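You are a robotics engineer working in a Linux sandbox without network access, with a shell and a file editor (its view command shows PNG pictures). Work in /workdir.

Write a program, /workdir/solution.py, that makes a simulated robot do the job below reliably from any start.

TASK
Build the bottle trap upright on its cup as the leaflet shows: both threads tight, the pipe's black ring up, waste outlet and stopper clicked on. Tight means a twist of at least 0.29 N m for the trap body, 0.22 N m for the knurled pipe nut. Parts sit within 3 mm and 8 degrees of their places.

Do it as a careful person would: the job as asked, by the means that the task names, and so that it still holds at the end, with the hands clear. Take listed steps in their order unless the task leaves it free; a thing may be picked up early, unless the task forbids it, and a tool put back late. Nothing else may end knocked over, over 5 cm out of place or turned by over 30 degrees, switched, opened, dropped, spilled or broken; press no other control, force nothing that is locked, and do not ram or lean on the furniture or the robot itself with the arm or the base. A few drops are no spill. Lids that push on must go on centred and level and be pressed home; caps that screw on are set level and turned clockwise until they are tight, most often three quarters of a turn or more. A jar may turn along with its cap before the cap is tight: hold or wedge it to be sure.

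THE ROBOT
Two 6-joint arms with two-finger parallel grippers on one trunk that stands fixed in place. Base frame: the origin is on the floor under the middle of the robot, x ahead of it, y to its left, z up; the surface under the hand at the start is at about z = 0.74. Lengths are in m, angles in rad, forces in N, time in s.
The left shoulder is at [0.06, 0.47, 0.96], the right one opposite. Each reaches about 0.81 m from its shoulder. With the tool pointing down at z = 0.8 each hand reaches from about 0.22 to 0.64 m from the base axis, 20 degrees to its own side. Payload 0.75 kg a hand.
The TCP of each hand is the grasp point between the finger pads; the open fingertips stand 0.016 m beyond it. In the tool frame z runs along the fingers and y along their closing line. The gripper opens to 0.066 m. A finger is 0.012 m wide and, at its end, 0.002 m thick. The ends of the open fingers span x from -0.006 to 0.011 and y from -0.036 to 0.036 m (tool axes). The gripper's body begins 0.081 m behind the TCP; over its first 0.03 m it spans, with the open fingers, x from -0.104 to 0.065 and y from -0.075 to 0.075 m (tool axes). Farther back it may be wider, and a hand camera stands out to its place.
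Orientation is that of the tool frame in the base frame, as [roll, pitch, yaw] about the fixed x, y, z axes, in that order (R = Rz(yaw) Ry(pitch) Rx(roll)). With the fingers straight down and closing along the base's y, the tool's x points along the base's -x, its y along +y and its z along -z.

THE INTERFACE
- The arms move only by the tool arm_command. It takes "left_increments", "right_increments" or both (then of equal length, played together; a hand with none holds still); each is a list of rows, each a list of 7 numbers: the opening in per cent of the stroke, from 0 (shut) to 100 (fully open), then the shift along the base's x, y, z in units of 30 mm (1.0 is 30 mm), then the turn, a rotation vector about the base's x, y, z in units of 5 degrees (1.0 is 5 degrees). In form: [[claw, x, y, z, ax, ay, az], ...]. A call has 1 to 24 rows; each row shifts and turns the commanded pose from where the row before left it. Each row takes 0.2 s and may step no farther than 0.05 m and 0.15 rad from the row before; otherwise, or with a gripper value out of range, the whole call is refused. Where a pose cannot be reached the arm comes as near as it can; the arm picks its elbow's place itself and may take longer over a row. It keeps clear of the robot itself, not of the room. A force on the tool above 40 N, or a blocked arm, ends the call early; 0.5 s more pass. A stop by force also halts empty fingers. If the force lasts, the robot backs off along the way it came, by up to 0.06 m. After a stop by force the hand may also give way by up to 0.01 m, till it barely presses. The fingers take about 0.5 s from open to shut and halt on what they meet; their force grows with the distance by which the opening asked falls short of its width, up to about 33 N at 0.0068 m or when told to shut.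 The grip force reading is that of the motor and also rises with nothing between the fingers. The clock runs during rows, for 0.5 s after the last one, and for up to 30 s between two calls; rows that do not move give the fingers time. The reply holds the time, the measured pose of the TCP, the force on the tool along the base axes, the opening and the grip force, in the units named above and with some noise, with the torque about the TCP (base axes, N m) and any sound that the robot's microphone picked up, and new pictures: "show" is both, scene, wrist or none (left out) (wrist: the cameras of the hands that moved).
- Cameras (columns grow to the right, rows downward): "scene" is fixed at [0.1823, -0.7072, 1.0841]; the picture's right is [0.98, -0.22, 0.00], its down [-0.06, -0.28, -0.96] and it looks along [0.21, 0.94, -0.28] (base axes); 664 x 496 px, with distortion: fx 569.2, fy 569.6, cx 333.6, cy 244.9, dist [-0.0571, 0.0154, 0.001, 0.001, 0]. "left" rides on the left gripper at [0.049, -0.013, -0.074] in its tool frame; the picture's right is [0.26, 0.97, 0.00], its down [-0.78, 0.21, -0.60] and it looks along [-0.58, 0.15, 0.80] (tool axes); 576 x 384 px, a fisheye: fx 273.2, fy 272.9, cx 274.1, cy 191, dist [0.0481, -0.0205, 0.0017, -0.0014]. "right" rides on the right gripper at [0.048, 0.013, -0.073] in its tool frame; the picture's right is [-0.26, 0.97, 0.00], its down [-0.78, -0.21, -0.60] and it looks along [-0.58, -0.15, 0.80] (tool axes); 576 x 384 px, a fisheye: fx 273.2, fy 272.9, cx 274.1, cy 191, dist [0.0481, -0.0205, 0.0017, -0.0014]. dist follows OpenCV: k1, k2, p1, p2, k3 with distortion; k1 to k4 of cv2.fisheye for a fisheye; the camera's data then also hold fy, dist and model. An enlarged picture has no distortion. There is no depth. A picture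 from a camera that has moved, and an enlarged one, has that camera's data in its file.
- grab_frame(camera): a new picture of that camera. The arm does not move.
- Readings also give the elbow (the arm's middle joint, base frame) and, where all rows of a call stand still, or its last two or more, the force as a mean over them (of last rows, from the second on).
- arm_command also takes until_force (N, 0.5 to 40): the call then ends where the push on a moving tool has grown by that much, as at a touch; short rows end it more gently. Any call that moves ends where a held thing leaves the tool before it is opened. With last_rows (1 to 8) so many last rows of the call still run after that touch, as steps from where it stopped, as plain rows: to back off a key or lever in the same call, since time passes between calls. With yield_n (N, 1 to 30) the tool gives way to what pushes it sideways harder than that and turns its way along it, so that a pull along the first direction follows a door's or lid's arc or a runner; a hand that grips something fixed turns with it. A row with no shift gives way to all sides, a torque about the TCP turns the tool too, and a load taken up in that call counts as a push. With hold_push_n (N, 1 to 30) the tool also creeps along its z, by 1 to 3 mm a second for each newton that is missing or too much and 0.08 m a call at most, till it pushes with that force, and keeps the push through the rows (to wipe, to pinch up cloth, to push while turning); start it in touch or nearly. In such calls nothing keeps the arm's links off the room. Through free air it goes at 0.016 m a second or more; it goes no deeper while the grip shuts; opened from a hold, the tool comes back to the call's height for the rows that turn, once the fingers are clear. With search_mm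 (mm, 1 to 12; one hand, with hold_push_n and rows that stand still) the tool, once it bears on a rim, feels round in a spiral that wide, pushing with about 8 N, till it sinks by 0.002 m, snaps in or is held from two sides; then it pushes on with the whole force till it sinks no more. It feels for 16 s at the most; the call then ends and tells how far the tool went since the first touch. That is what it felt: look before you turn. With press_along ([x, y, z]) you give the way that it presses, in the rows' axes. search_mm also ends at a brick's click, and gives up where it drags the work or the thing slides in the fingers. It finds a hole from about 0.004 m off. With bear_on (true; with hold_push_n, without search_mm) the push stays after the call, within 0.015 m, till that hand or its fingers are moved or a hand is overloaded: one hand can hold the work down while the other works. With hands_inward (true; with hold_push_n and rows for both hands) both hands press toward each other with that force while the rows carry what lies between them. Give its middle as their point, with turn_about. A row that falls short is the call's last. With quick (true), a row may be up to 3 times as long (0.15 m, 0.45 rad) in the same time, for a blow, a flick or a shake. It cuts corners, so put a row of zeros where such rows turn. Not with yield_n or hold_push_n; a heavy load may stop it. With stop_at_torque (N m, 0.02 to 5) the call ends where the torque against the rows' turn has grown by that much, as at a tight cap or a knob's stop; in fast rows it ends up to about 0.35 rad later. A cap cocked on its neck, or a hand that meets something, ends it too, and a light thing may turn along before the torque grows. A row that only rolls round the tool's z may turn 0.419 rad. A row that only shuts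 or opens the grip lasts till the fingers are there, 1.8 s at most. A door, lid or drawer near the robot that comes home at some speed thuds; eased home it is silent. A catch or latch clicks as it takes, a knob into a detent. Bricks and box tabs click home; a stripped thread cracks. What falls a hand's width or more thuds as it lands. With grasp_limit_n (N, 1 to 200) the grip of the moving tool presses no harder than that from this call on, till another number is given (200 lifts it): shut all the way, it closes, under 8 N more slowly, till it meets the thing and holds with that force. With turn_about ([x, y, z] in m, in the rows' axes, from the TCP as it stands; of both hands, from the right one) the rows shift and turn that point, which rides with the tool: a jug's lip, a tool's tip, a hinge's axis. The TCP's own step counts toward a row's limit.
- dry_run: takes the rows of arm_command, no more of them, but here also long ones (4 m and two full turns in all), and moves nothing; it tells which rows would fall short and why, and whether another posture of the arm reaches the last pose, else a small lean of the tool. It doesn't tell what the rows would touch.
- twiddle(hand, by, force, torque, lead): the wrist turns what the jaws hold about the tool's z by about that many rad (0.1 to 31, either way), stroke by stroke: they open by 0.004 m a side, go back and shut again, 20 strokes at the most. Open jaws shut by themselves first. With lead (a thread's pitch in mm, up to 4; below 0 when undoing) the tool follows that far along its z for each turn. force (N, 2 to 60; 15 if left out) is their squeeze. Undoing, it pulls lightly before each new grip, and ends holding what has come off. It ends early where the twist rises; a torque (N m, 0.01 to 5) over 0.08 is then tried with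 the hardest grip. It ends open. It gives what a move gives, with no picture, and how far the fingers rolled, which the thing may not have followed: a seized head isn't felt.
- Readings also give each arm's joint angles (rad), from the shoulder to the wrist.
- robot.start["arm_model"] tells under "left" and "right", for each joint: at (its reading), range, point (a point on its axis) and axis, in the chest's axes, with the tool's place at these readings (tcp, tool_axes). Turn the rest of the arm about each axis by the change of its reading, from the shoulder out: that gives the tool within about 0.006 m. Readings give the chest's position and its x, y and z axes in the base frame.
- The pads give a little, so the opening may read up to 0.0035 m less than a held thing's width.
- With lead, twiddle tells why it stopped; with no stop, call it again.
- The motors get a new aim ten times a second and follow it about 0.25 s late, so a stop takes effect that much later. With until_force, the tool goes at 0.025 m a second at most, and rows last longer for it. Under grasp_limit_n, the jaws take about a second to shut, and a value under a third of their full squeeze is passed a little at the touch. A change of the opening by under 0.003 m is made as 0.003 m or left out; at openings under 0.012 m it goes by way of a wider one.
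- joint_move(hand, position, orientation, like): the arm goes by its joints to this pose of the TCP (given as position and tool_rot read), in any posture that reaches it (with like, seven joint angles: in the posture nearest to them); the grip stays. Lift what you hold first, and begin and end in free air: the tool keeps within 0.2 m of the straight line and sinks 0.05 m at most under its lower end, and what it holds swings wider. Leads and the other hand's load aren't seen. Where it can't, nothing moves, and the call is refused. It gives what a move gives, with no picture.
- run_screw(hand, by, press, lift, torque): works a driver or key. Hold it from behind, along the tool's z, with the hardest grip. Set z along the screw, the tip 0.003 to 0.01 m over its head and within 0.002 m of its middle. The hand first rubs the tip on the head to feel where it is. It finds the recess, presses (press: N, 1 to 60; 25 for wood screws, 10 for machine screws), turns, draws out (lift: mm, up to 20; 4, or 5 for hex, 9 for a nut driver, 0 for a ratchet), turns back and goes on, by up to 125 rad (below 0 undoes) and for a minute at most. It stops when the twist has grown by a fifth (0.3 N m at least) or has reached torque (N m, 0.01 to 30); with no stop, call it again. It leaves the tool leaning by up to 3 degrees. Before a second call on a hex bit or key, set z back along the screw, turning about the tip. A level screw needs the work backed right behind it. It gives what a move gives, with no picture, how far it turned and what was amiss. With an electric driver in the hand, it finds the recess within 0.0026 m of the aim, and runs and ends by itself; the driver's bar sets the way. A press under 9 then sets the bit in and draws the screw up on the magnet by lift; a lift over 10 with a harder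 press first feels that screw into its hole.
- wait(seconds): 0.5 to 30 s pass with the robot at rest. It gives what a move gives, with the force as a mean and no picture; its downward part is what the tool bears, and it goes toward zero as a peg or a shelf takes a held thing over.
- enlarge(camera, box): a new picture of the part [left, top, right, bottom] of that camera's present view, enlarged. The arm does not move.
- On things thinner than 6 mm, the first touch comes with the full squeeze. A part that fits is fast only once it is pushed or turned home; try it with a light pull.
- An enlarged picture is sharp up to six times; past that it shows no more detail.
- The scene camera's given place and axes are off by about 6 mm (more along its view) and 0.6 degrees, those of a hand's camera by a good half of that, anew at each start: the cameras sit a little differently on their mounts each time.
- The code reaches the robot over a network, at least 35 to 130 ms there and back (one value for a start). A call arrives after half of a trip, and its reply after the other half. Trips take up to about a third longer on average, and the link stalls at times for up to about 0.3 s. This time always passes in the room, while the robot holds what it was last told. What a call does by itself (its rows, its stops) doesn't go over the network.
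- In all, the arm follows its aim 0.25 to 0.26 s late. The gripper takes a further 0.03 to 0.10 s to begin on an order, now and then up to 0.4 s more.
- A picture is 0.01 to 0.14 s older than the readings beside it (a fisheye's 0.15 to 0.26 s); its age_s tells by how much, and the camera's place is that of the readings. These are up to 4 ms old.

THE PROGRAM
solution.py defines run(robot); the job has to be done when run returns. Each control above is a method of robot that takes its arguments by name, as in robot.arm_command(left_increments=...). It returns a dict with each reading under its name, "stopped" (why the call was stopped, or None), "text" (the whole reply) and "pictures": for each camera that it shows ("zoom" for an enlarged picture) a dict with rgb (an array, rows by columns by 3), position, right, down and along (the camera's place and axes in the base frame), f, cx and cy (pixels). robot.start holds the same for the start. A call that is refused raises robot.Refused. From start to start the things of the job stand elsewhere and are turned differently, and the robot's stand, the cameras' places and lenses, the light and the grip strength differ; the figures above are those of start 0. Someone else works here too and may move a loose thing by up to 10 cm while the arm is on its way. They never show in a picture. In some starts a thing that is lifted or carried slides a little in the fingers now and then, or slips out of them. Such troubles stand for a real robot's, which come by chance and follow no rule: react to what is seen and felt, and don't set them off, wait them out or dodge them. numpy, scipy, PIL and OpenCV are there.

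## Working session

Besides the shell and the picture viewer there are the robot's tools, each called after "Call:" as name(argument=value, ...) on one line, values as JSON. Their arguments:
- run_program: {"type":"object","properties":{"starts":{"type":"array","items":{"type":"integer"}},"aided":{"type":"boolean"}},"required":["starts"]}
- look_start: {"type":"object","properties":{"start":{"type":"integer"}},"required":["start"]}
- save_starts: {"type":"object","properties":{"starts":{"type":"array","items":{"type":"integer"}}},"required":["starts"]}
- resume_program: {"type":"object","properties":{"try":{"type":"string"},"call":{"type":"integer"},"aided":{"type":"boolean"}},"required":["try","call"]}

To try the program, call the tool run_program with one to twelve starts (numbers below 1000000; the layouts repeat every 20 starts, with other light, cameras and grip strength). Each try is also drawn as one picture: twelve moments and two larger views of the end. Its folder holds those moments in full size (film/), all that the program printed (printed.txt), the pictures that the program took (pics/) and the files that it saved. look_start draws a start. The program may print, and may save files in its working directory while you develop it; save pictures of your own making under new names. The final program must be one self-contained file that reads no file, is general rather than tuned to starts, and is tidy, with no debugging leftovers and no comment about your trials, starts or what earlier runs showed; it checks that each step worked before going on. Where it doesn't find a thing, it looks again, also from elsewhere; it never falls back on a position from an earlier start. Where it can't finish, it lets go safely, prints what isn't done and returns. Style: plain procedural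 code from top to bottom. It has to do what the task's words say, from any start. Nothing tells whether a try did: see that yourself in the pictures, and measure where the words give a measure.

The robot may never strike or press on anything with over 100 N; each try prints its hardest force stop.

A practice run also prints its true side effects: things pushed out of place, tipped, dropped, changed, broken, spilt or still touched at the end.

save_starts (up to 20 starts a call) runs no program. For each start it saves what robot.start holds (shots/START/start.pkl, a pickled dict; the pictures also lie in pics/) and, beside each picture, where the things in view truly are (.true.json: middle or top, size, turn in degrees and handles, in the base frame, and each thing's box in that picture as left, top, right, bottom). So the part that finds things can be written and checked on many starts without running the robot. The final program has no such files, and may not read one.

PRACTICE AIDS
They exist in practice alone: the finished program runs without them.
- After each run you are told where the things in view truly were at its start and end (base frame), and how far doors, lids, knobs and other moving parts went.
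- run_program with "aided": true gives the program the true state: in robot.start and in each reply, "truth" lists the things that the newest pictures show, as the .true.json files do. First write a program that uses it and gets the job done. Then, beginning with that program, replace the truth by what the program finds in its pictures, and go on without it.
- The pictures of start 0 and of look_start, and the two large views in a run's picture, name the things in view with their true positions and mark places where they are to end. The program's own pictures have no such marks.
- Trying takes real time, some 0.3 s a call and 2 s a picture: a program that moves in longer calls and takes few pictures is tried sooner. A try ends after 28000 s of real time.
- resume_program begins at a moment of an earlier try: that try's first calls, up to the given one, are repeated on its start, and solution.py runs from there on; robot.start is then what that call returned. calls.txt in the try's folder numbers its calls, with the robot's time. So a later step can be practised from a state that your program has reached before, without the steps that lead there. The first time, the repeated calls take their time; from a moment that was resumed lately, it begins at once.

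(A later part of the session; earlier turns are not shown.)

Call:
run_program(starts=[60,61,62,63,64,67,69,72,65,66,68,70], aided=true)

```text
start 60: the program ran to its end; ended at 887 s after 499 calls; force stops 0; side effects: none; picture: runs/041_start60/film.png
truly, at the start (base frame, m): trap cup middle [0.449, 0.11, 0.77], turned -66.0 degrees; cup seal middle [0.343, 0.283, 0.755], turned -103.0 degrees; inlet pipe middle [0.486, -0.089, 0.795], turned -78.0 degrees; pipe washer middle [0.409, 0.35, 0.756], turned -103.0 degrees; hair sieve middle [0.403, -0.108, 0.762], turned -78.0 degrees; trap body middle [0.51, 0.297, 0.783], turned -103.0 degrees; knurled pipe nut middle [0.32, -0.126, 0.755], turned -78.0 degrees; waste outlet middle [0.46, -0.182, 0.765], turned -78.0 degrees; mushroom stopper middle [0.368, -0.203, 0.755], turned -78.0 degrees; brown waste tray middle [0.407, -0.148, 0.745], turned -78.0 degrees; brown trap tray middle [0.434, 0.303, 0.746], turned -103.0 degrees
truly, at the end (base frame, m): trap cup middle [0.331, 0.085, 0.77], turned 145.0 degrees; cup seal middle [0.33, 0.084, 0.788], turned 98.0 degrees; inlet pipe middle [0.331, 0.085, 0.859], turned -69.0 degrees; pipe washer middle [0.331, 0.085, 0.869], turned -157.0 degrees; hair sieve middle [0.331, 0.085, 0.929], turned -61.0 degrees; trap body middle [0.332, 0.099, 0.828], turned 83.0 degrees; knurled pipe nut middle [0.331, 0.085, 0.866], turned -79.0 degrees; waste outlet middle [0.331, 0.085, 0.915], turned -49.0 degrees; mushroom stopper middle [0.331, 0.085, 0.948], turned -55.0 degrees; brown trap tray middle [0.434, 0.303, 0.746], turned -103.0 degrees; brown waste tray middle [0.407, -0.148, 0.745], turned -78.0 degrees
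The bottle trap is built.
real 1659

start 61: the program ran to its end; ended at 1027 s after 602 calls; force stops 0; side effects: none; picture: runs/041_start61/film.png
truly, at the start (base frame, m): trap cup middle [0.39, 0.246, 0.77], turned -69.0 degrees; cup seal middle [0.297, 0.415, 0.755], turned -95.0 degrees; inlet pipe middle [0.453, 0.041, 0.795], turned -95.0 degrees; pipe washer middle [0.354, 0.49, 0.756], turned -95.0 degrees; hair sieve middle [0.368, 0.048, 0.762], turned -95.0 degrees; trap body middle [0.461, 0.452, 0.783], turned -95.0 degrees; knurled pipe nut middle [0.284, 0.056, 0.755], turned -95.0 degrees; waste outlet middle [0.401, -0.04, 0.765], turned -95.0 degrees; mushroom stopper middle [0.306, -0.032, 0.755], turned -95.0 degrees; brown waste tray middle [0.36, 0.009, 0.745], turned -95.0 degrees; brown trap tray middle [0.385, 0.448, 0.746], turned -95.0 degrees; bottle trap leaflet middle [0.681, 0.163, 0.873], turned -91.0 degrees
truly, at the end (base frame, m): trap cup middle [0.312, 0.156, 0.77], turned 144.0 degrees; cup seal middle [0.312, 0.157, 0.788], turned 108.0 degrees; inlet pipe middle [0.312, 0.156, 0.859], turned -60.0 degrees; pipe washer middle [0.312, 0.156, 0.869], turned -143.0 degrees; hair sieve middle [0.311, 0.155, 0.929], turned -84.0 degrees; trap body middle [0.313, 0.171, 0.828], turned 87.0 degrees; knurled pipe nut middle [0.312, 0.156, 0.866], turned -88.0 degrees; waste outlet middle [0.312, 0.156, 0.915], turned -77.0 degrees; mushroom stopper middle [0.311, 0.155, 0.948], turned -87.0 degrees; brown trap tray middle [0.385, 0.448, 0.746], turned -95.0 degrees; brown waste tray middle [0.36, 0.009, 0.745], turned -95.0 degrees; bottle trap leaflet middle [0.681, 0.163, 0.873], turned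 -91.0 degrees
The bottle trap is built.
real 1935

start 62: the program ran to its end; ended at 983 s after 538 calls; force stops 0; side effects: none; picture: runs/041_start62/film.png
truly, at the start (base frame, m): trap cup middle [0.438, 0.161, 0.77], turned -81.0 degrees; cup seal middle [0.318, 0.302, 0.755], turned -85.0 degrees; inlet pipe middle [0.51, -0.047, 0.795], turned -91.0 degrees; pipe washer middle [0.361, 0.386, 0.756], turned -85.0 degrees; hair sieve middle [0.425, -0.046, 0.762], turned -91.0 degrees; trap body middle [0.473, 0.366, 0.783], turned -85.0 degrees; knurled pipe nut middle [0.34, -0.045, 0.755], turned -91.0 degrees; waste outlet middle [0.464, -0.131, 0.765], turned -91.0 degrees; mushroom stopper middle [0.369, -0.13, 0.755], turned -91.0 degrees; brown waste tray middle [0.419, -0.086, 0.745], turned -91.0 degrees; brown trap tray middle [0.399, 0.349, 0.746], turned -85.0 degrees; bottle trap leaflet middle [0.703, 0.065, 0.873], turned -81.0 degrees
truly, at the end (base frame, m): trap cup middle [0.323, 0.083, 0.77], turned 109.0 degrees; cup seal middle [0.323, 0.083, 0.788], turned 109.0 degrees; inlet pipe middle [0.323, 0.083, 0.859], turned -65.0 degrees; pipe washer middle [0.322, 0.083, 0.869], turned -128.0 degrees; hair sieve middle [0.324, 0.083, 0.929], turned -75.0 degrees; trap body middle [0.324, 0.097, 0.828], turned 83.0 degrees; knurled pipe nut middle [0.323, 0.083, 0.866], turned -91.0 degrees; waste outlet middle [0.323, 0.083, 0.915], turned -65.0 degrees; mushroom stopper middle [0.324, 0.083, 0.948], turned -73.0 degrees; brown trap tray middle [0.399, 0.349, 0.746], turned -85.0 degrees; brown waste tray middle [0.419, -0.086, 0.745], turned -91.0 degrees
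The bottle trap is built.
real 1815

start 63: the program ran to its end; ended at 1104 s after 570 calls; force stops 0; side effects: none; picture: runs/041_start63/film.png
truly, at the start (base frame, m): trap cup middle [0.379, 0.116, 0.77], turned -109.0 degrees; cup seal middle [0.289, 0.32, 0.755], turned -95.0 degrees; inlet pipe middle [0.465, -0.056, 0.795], turned -90.0 degrees; pipe washer middle [0.347, 0.395, 0.756], turned -95.0 degrees; hair sieve middle [0.38, -0.056, 0.762], turned -90.0 degrees; trap body middle [0.453, 0.356, 0.783], turned -95.0 degrees; knurled pipe nut middle [0.295, -0.056, 0.755], turned -90.0 degrees; waste outlet middle [0.419, -0.141, 0.765], turned -90.0 degrees; mushroom stopper middle [0.324, -0.141, 0.755], turned -90.0 degrees; brown waste tray middle [0.374, -0.096, 0.745], turned -90.0 degrees; brown trap tray middle [0.378, 0.352, 0.746], turned -95.0 degrees; bottle trap leaflet middle [0.655, 0.131, 0.873], turned -94.0 degrees
truly, at the end (base frame, m): trap cup middle [0.315, 0.077, 0.77], turned 105.0 degrees; cup seal middle [0.314, 0.077, 0.788], turned 104.0 degrees; inlet pipe middle [0.315, 0.077, 0.859], turned -66.0 degrees; pipe washer middle [0.314, 0.078, 0.869], turned -134.0 degrees; hair sieve middle [0.315, 0.077, 0.929], turned -75.0 degrees; trap body middle [0.316, 0.092, 0.828], turned 84.0 degrees; knurled pipe nut middle [0.315, 0.077, 0.866], turned -116.0 degrees; waste outlet middle [0.315, 0.077, 0.915], turned -68.0 degrees; mushroom stopper middle [0.315, 0.077, 0.948], turned -75.0 degrees; brown trap tray middle [0.378, 0.352, 0.746], turned -95.0 degrees; brown waste tray middle [0.374, -0.096, 0.745], turned -90.0 degrees; bottle trap leaflet middle [0.655, 0.131, 0.873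], turned -94.0 degrees
The bottle trap is built.
real 2013

start 64: the program ran to its end; ended at 604 s after 344 calls; force stops 4, the hardest at 50 N; side effects: none; picture: runs/041_start64/film.png
truly, at the start (base frame, m): trap cup middle [0.471, 0.198, 0.77], turned -105.0 degrees; cup seal middle [0.328, 0.361, 0.755], turned -90.0 degrees; inlet pipe middle [0.491, -0.02, 0.795], turned -91.0 degrees; pipe washer middle [0.378, 0.441, 0.756], turned -90.0 degrees; hair sieve middle [0.406, -0.018, 0.762], turned -91.0 degrees; trap body middle [0.488, 0.412, 0.783], turned -90.0 degrees; knurled pipe nut middle [0.321, -0.016, 0.755], turned -91.0 degrees; waste outlet middle [0.444, -0.104, 0.765], turned -91.0 degrees; mushroom stopper middle [0.349, -0.102, 0.755], turned -91.0 degrees; brown waste tray middle [0.4, -0.058, 0.745], turned -91.0 degrees; brown trap tray middle [0.413, 0.401, 0.746], turned -90.0 degrees
truly, at the end (base frame, m): trap cup middle [0.322, 0.078, 0.77], turned 89.0 degrees; cup seal middle [0.322, 0.078, 0.788], turned 93.0 degrees; inlet pipe middle [0.322, 0.078, 0.859], turned -71.0 degrees; pipe washer middle [0.355, 0.422, 0.748], turned 88.0 degrees; hair sieve middle [0.406, -0.018, 0.762], turned -91.0 degrees; trap body middle [0.325, 0.093, 0.828], turned 79.0 degrees; knurled pipe nut middle [0.321, -0.016, 0.755], turned -91.0 degrees; waste outlet middle [0.444, -0.104, 0.765], turned -91.0 degrees; mushroom stopper middle [0.349, -0.102, 0.755], turned -91.0 degrees; brown trap tray middle [0.417, 0.408, 0.746], turned -91.0 degrees; brown waste tray middle [0.4, -0.058, 0.745], turned -91.0 degrees
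Stopped because the left arm was stopped: stopped in row 2 (left hand): the force on the tool passed its limit at 43 N (the readings are from after the stop); the commanded pose is now the measured one. Not done: put on the washer, put on the nut, screw the nut tight, put on the outlet, click the outlet home, put in the sieve, put on the stopper, click the stopper home.
real 1036

start 67: the program ran to its end; ended at 1044 s after 567 calls; force stops 0; side effects: none; picture: runs/041_start67/film.png
truly, at the start (base frame, m): trap cup middle [0.458, 0.254, 0.77], turned -92.0 degrees; cup seal middle [0.346, 0.41, 0.755], turned -91.0 degrees; inlet pipe middle [0.5, 0.055, 0.795], turned -80.0 degrees; pipe washer middle [0.398, 0.488, 0.756], turned -91.0 degrees; hair sieve middle [0.416, 0.04, 0.762], turned -80.0 degrees; trap body middle [0.507, 0.456, 0.783], turned -91.0 degrees; knurled pipe nut middle [0.333, 0.024, 0.755], turned -80.0 degrees; waste outlet middle [0.471, -0.037, 0.765], turned -80.0 degrees; mushroom stopper middle [0.377, -0.054, 0.755], turned -80.0 degrees; brown waste tray middle [0.418, -0.001, 0.745], turned -80.0 degrees; brown trap tray middle [0.432, 0.447, 0.746], turned -91.0 degrees; bottle trap leaflet middle [0.688, 0.265, 0.873], turned -90.0 degrees
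truly, at the end (base frame, m): trap cup middle [0.319, 0.127, 0.77], turned 109.0 degrees; cup seal middle [0.318, 0.127, 0.788], turned 98.0 degrees; inlet pipe middle [0.319, 0.127, 0.859], turned -69.0 degrees; pipe washer middle [0.32, 0.127, 0.869], turned -128.0 degrees; hair sieve middle [0.32, 0.127, 0.929], turned -67.0 degrees; trap body middle [0.32, 0.141, 0.828], turned 85.0 degrees; knurled pipe nut middle [0.319, 0.127, 0.866], turned -74.0 degrees; waste outlet middle [0.319, 0.127, 0.915], turned -59.0 degrees; mushroom stopper middle [0.32, 0.127, 0.948], turned -66.0 degrees; brown trap tray middle [0.432, 0.447, 0.746], turned -91.0 degrees; brown waste tray middle [0.418, -0.001, 0.745], turned -80.0 degrees; bottle trap leaflet middle [0.688, 0.265, 0.873], turned -90.0 degrees
The bottle trap is built.
real 1894

start 69: the program ran to its end; ended at 951 s after 520 calls; force stops 0; side effects: none; picture: runs/041_start69/film.png
truly, at the start (base frame, m): trap cup middle [0.455, 0.123, 0.77], turned -110.0 degrees; cup seal middle [0.316, 0.313, 0.755], turned -90.0 degrees; inlet pipe middle [0.509, -0.081, 0.795], turned -100.0 degrees; pipe washer middle [0.367, 0.393, 0.756], turned -90.0 degrees; hair sieve middle [0.425, -0.067, 0.762], turned -100.0 degrees; trap body middle [0.477, 0.363, 0.783], turned -90.0 degrees; knurled pipe nut middle [0.341, -0.052, 0.755], turned -100.0 degrees; waste outlet middle [0.45, -0.157, 0.765], turned -100.0 degrees; mushroom stopper middle [0.356, -0.141, 0.755], turned -100.0 degrees; brown waste tray middle [0.413, -0.105, 0.745], turned -100.0 degrees; brown trap tray middle [0.402, 0.353, 0.746], turned -90.0 degrees; bottle trap leaflet middle [0.694, 0.152, 0.873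], turned -93.0 degrees
truly, at the end (base frame, m): trap cup middle [0.335, 0.083, 0.77], turned 88.0 degrees; cup seal middle [0.335, 0.083, 0.788], turned 100.0 degrees; inlet pipe middle [0.335, 0.083, 0.859], turned -75.0 degrees; pipe washer middle [0.335, 0.083, 0.869], turned -135.0 degrees; hair sieve middle [0.336, 0.084, 0.929], turned -84.0 degrees; trap body middle [0.338, 0.097, 0.828], turned 79.0 degrees; knurled pipe nut middle [0.335, 0.083, 0.866], turned -97.0 degrees; waste outlet middle [0.335, 0.083, 0.915], turned -82.0 degrees; mushroom stopper middle [0.336, 0.084, 0.948], turned -84.0 degrees; brown trap tray middle [0.402, 0.353, 0.746], turned -90.0 degrees; brown waste tray middle [0.413, -0.105, 0.745], turned -100.0 degrees
The bottle trap is built.
real 1759

start 72: the program ran to its end; ended at 550 s after 339 calls; force stops 0; side effects: none; picture: runs/041_start72/film.png
truly, at the start (base frame, m): trap cup middle [0.43, 0.139, 0.77], turned -83.0 degrees; cup seal middle [0.315, 0.337, 0.755], turned -99.0 degrees; inlet pipe middle [0.5, -0.074, 0.795], turned -99.0 degrees; pipe washer middle [0.377, 0.409, 0.756], turned -99.0 degrees; hair sieve middle [0.416, -0.061, 0.762], turned -99.0 degrees; trap body middle [0.481, 0.363, 0.783], turned -99.0 degrees; knurled pipe nut middle [0.332, -0.049, 0.755], turned -99.0 degrees; waste outlet middle [0.443, -0.151, 0.765], turned -99.0 degrees; mushroom stopper middle [0.349, -0.137, 0.755], turned -99.0 degrees; brown waste tray middle [0.405, -0.1, 0.745], turned -99.0 degrees; brown trap tray middle [0.405, 0.364, 0.746], turned -99.0 degrees; bottle trap leaflet middle [0.684, 0.176, 0.873], turned -89.0 degrees
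truly, at the end (base frame, m): trap cup middle [0.316, 0.078, 0.77], turned 129.0 degrees; cup seal middle [0.316, 0.078, 0.788], turned 101.0 degrees; inlet pipe middle [0.316, 0.077, 0.859], turned -69.0 degrees; pipe washer middle [0.316, 0.077, 0.869], turned -144.0 degrees; hair sieve middle [0.416, -0.061, 0.762], turned -99.0 degrees; trap body middle [0.318, 0.093, 0.828], turned 83.0 degrees; knurled pipe nut middle [0.332, -0.049, 0.755], turned -99.0 degrees; waste outlet middle [0.443, -0.151, 0.765], turned -99.0 degrees; mushroom stopper middle [0.349, -0.137, 0.755], turned -99.0 degrees; brown trap tray middle [0.405, 0.364, 0.746], turned -99.0 degrees; brown waste tray middle [0.405, -0.1, 0.745], turned -99.0 degrees; bottle trap leaflet middle [0.684, 0.176, 0.873], turned -89.0 degrees
Stopped because the nut lies where no hand can take it. Not done: put on the nut, screw the nut tight, put on the outlet, click the outlet home, put in the sieve, put on the stopper, click the stopper home.
real 1042

start 65: the program ran to its end; ended at 899 s after 507 calls; force stops 0; side effects: none; picture: runs/041_start65/film.png
truly, at the start (base frame, m): trap cup middle [0.413, 0.019, 0.77], turned -123.0 degrees; cup seal middle [0.282, 0.209, 0.755], turned -88.0 degrees; inlet pipe middle [0.456, -0.145, 0.795], turned -87.0 degrees; pipe washer middle [0.329, 0.291, 0.756], turned -88.0 degrees; hair sieve middle [0.371, -0.148, 0.762], turned -87.0 degrees; trap body middle [0.44, 0.265, 0.783], turned -88.0 degrees; knurled pipe nut middle [0.287, -0.152, 0.755], turned -87.0 degrees; waste outlet middle [0.415, -0.232, 0.765], turned -87.0 degrees; mushroom stopper middle [0.32, -0.236, 0.755], turned -87.0 degrees; brown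 waste tray middle [0.368, -0.189, 0.745], turned -87.0 degrees; brown trap tray middle [0.365, 0.252, 0.746], turned -88.0 degrees; bottle trap leaflet middle [0.648, -0.014, 0.873], turned -92.0 degrees
truly, at the end (base frame, m): trap cup middle [0.316, 0.075, 0.77], turned 74.0 degrees; cup seal middle [0.316, 0.076, 0.788], turned 99.0 degrees; inlet pipe middle [0.316, 0.075, 0.859], turned -66.0 degrees; pipe washer middle [0.316, 0.075, 0.869], turned -111.0 degrees; hair sieve middle [0.316, 0.074, 0.929], turned -68.0 degrees; trap body middle [0.317, 0.09, 0.828], turned 84.0 degrees; knurled pipe nut middle [0.316, 0.075, 0.866], turned -80.0 degrees; waste outlet middle [0.316, 0.075, 0.915], turned -56.0 degrees; mushroom stopper middle [0.316, 0.074, 0.948], turned -65.0 degrees; brown trap tray middle [0.365, 0.252, 0.746], turned -88.0 degrees; brown waste tray middle [0.368, -0.189, 0.745], turned -87.0 degrees
The bottle trap is built.
real 1684

start 66: the program ran to its end; ended at 1301 s after 618 calls; force stops 0; side effects: none; picture: runs/041_start66/film.png
truly, at the start (base frame, m): trap cup middle [0.371, 0.116, 0.77], turned -103.0 degrees; cup seal middle [0.292, 0.266, 0.755], turned -91.0 degrees; inlet pipe middle [0.448, -0.119, 0.795], turned -85.0 degrees; pipe washer middle [0.344, 0.345, 0.756], turned -91.0 degrees; hair sieve middle [0.363, -0.126, 0.762], turned -85.0 degrees; trap body middle [0.453, 0.313, 0.783], turned -91.0 degrees; knurled pipe nut middle [0.279, -0.134, 0.755], turned -85.0 degrees; waste outlet middle [0.41, -0.208, 0.765], turned -85.0 degrees; mushroom stopper middle [0.316, -0.216, 0.755], turned -85.0 degrees; brown waste tray middle [0.362, -0.167, 0.745], turned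 -85.0 degrees; brown trap tray middle [0.378, 0.305, 0.746], turned -91.0 degrees; bottle trap leaflet middle [0.676, 0.147, 0.873], turned -84.0 degrees
truly, at the end (base frame, m): trap cup middle [0.442, 0.093, 0.77], turned 94.0 degrees; cup seal middle [0.442, 0.092, 0.788], turned 99.0 degrees; inlet pipe middle [0.442, 0.093, 0.859], turned -89.0 degrees; pipe washer middle [0.443, 0.093, 0.869], turned -128.0 degrees; trap body middle [0.446, 0.107, 0.828], turned 76.0 degrees; knurled pipe nut middle [0.442, 0.093, 0.866], turned -108.0 degrees; waste outlet middle [0.442, 0.093, 0.915], turned -67.0 degrees; mushroom stopper middle [0.442, 0.093, 0.948], turned -74.0 degrees; brown trap tray middle [0.378, 0.305, 0.746], turned -91.0 degrees; brown waste tray middle [0.362, -0.167, 0.745], turned -85.0 degrees; bottle trap leaflet middle [0.676, 0.147, 0.873], turned -84.0 degrees
The bottle trap is built.
real 2333

start 68: the program ran to its end; ended at 836 s after 269 calls; force stops 0; side effects: bt body is still touched; picture: runs/041_start68/film.png
truly, at the start (base frame, m): trap cup middle [0.449, 0.159, 0.77], turned -89.0 degrees; cup seal middle [0.311, 0.366, 0.755], turned -95.0 degrees; inlet pipe middle [0.508, 0.012, 0.795], turned -77.0 degrees; pipe washer middle [0.367, 0.441, 0.756], turned -95.0 degrees; hair sieve middle [0.425, -0.007, 0.762], turned -77.0 degrees; trap body middle [0.474, 0.403, 0.783], turned -95.0 degrees; knurled pipe nut middle [0.342, -0.025, 0.755], turned -77.0 degrees; waste outlet middle [0.483, -0.081, 0.765], turned -77.0 degrees; mushroom stopper middle [0.39, -0.102, 0.755], turned -77.0 degrees; brown waste tray middle [0.429, -0.047, 0.745], turned -77.0 degrees; brown trap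 tray middle [0.399, 0.399, 0.746], turned -95.0 degrees
truly, at the end (base frame, m): trap cup middle [0.467, 0.359, 0.782], turned -27.0 degrees; cup seal middle [0.47, 0.374, 0.79], turned -36.0 degrees; inlet pipe middle [0.508, 0.012, 0.795], turned -77.0 degrees; pipe washer middle [0.367, 0.441, 0.756], turned -95.0 degrees; hair sieve middle [0.425, -0.007, 0.762], turned -77.0 degrees; trap body middle [0.48, 0.405, 0.827], turned -63.0 degrees; knurled pipe nut middle [0.342, -0.025, 0.755], turned -77.0 degrees; waste outlet middle [0.483, -0.081, 0.765], turned -77.0 degrees; mushroom stopper middle [0.39, -0.102, 0.755], turned -77.0 degrees; brown trap tray middle [0.399, 0.399, 0.746], turned -95.0 degrees; bottle trap leaflet middle [0.731, 0.2, 0.873], turned -85.0 degrees; brown waste tray middle [0.429, -0.047, 0.745], turned -77.0 degrees
Stopped because the trap has been knocked over. Not done: put on the body, screw the body tight, bring the trap into reach, put in the pipe, put on the washer, put on the nut, screw the nut tight, put on the outlet, click the outlet home, put in the sieve, put on the stopper, click the stopper home.
The left hand is not clear: the left hand is blocked.
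real 2387

start 70: the program ran to its end; ended at 917 s after 505 calls; force stops 0; side effects: none; picture: runs/041_start70/film.png
truly, at the start (base frame, m): trap cup middle [0.416, 0.237, 0.77], turned -103.0 degrees; cup seal middle [0.335, 0.432, 0.755], turned -96.0 degrees; inlet pipe middle [0.518, 0.03, 0.795], turned -92.0 degrees; pipe washer middle [0.393, 0.506, 0.756], turned -96.0 degrees; hair sieve middle [0.433, 0.034, 0.762], turned -92.0 degrees; trap body middle [0.499, 0.465, 0.783], turned -96.0 degrees; knurled pipe nut middle [0.348, 0.037, 0.755], turned -92.0 degrees; waste outlet middle [0.47, -0.053, 0.765], turned -92.0 degrees; mushroom stopper middle [0.375, -0.049, 0.755], turned -92.0 degrees; brown trap tray middle [0.424, 0.462, 0.746], turned -96.0 degrees; brown waste tray middle [0.427, -0.006, 0.745], turned -92.0 degrees; bottle trap leaflet middle [0.745, 0.24, 0.873], turned -100.0 degrees
truly, at the end (base frame, m): trap cup middle [0.314, 0.136, 0.77], turned 114.0 degrees; cup seal middle [0.314, 0.136, 0.788], turned 82.0 degrees; inlet pipe middle [0.315, 0.136, 0.859], turned -74.0 degrees; pipe washer middle [0.315, 0.136, 0.869], turned -154.0 degrees; hair sieve middle [0.315, 0.136, 0.929], turned -81.0 degrees; trap body middle [0.316, 0.15, 0.828], turned 85.0 degrees; knurled pipe nut middle [0.314, 0.136, 0.866], turned -89.0 degrees; waste outlet middle [0.315, 0.136, 0.915], turned -68.0 degrees; mushroom stopper middle [0.315, 0.136, 0.948], turned -78.0 degrees; brown trap tray middle [0.424, 0.462, 0.746], turned -96.0 degrees; brown waste tray middle [0.427, -0.006, 0.745], turned -92.0 degrees
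The bottle trap is built.
real 1737
```

```bash
cd /workdir && ls && ls dev && python3 dev/summ.py '041*'
```

```text
__pycache__
dev
pics
runs
shots
solution.py
start0
view
a1.py
a10.py
a11.py
a2.py
a3.py
a4.py
a5.py
a6.py
a7.py
a8.py
a9.py
b1.py
b2.py
b3.py
b4.py
b5.py
b6.py
b7.py
c1.py
c2.py
d0.py
d1.py
d2.py
d3.py
d4.py
dbg.py
drift.py
ds.py
e1.py
e10.py
e11.py
e12.py
e13.py
e14.py
e15.py
e16.py
e17.py
e18.py
e19.py
e2.py
e20.py
e21.py
e22.py
e23.py
e24.py
e25.py
e26.py
e3.py
e4.py
e5.py
e6.py
e7.py
e8.py
e9.py
ed.py
explib.py
fallen.pkl
fit0.py
fits004.pkl
fits005.pkl
kin.py
last.sh
lib.py
m1.py
metric.pkl
mk.sh
mot.py
old
p1_geo.py
p2_shapes.py
p3_vis.py
p4_mot.py
p5_see.py
p6_job.py
param_shapes.py
refit.py
s1.py
shapes.py
sheet.py
showall.py
showfits.py
sim.py
sumdrop.py
summ.py
sym.pkl
tr.sh
v030
v032
v038
vis.py
vis_old.py
x1.py
x10.py
x11.py
x12.py
x13.py
x14.py
x15.py
x16.py
x17.py
x18.py
x19.py
x2.py
x20.py
x21.py
x21_0.pkl
x21_1.pkl
x21d_0.pkl
x21d_1.pkl
x22.py
x23.py
x24.py
x25.py
x26.py
x3.py
x4.py
x5.py
x6.py
x7.py
x8.py
x9.py
yaws.py
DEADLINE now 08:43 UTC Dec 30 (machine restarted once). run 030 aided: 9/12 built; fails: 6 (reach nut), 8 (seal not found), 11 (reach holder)
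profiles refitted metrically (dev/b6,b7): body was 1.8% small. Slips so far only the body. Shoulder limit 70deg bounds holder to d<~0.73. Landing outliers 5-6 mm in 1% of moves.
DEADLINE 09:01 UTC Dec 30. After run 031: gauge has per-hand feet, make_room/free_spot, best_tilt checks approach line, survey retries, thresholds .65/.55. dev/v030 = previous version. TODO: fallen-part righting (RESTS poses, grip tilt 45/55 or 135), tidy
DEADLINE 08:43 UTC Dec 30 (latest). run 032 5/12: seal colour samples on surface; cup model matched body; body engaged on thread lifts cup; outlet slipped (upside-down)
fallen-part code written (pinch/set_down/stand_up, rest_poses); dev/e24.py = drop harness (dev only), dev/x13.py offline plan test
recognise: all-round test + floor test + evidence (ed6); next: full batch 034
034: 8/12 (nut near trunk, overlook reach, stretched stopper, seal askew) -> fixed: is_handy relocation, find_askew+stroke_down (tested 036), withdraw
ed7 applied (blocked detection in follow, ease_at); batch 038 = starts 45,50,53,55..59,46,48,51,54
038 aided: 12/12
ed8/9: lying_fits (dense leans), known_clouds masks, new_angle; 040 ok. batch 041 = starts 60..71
041_start60 T0.42 T0.35
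041_start61 92:find(left,  95:reapproach T0.45 T0.36 428:find(right,  431:reapproach outletx11
041_start62 44:find(left,  47:reapproach T0.41 T0.35
041_start63 T0.44 310:find(right,  313:reapproach 329:find(right,  T0.37
041_start64 T0.43 269:STOP 16 (left hand): the held thing left the tool; the  269:['heard: thud', 'stopped in row 16  269:('the left arm was stopped: stopped in row 16 (left hand): the held th 273:find(left,  283:STOP 3 (left hand): the force on the tool passed its li 283:('the left arm was stopped: stopped in row 3 (left hand): the force on 294:('the left hand is blocked') 304:('the left hand is blocked') 313:STOP 8 (left hand): the force on the tool passed its li 313:('the left arm was stopped: stopped in row 8 (left hand): the force on 322:STOP 3 (left hand): the force on the tool passed its li 322:('the left arm was stopped: stopped in row 3 (left hand): the force on 332:('the left hand is blocked')
041_start65 T0.46 T0.34
041_start66 T0.43 305:find(right,  T0.36 525:find(right, 
041_start67 52:find(left,  55:reapproach 66:STOP 9 (left hand): the held thing left the tool; the c 66:('the left arm was stopped: stopped in row 9 (left hand): the held thi 69:find(left,  T0.41 T0.34
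041_start68 107:('the left hand is blocked') 112:find(right,  191:('the body is not seen over the trap') 196:find(right,  266:L('the trap has been knocked over') 268:('the left hand is blocked')
041_start69 T0.46 T0.35
041_start70 T0.42 T0.34 391:find(right,  394:reapproach
041_start72 52:('the nut is not to be found') T0.50 336:L('the nut lies where no hand can take it')
```

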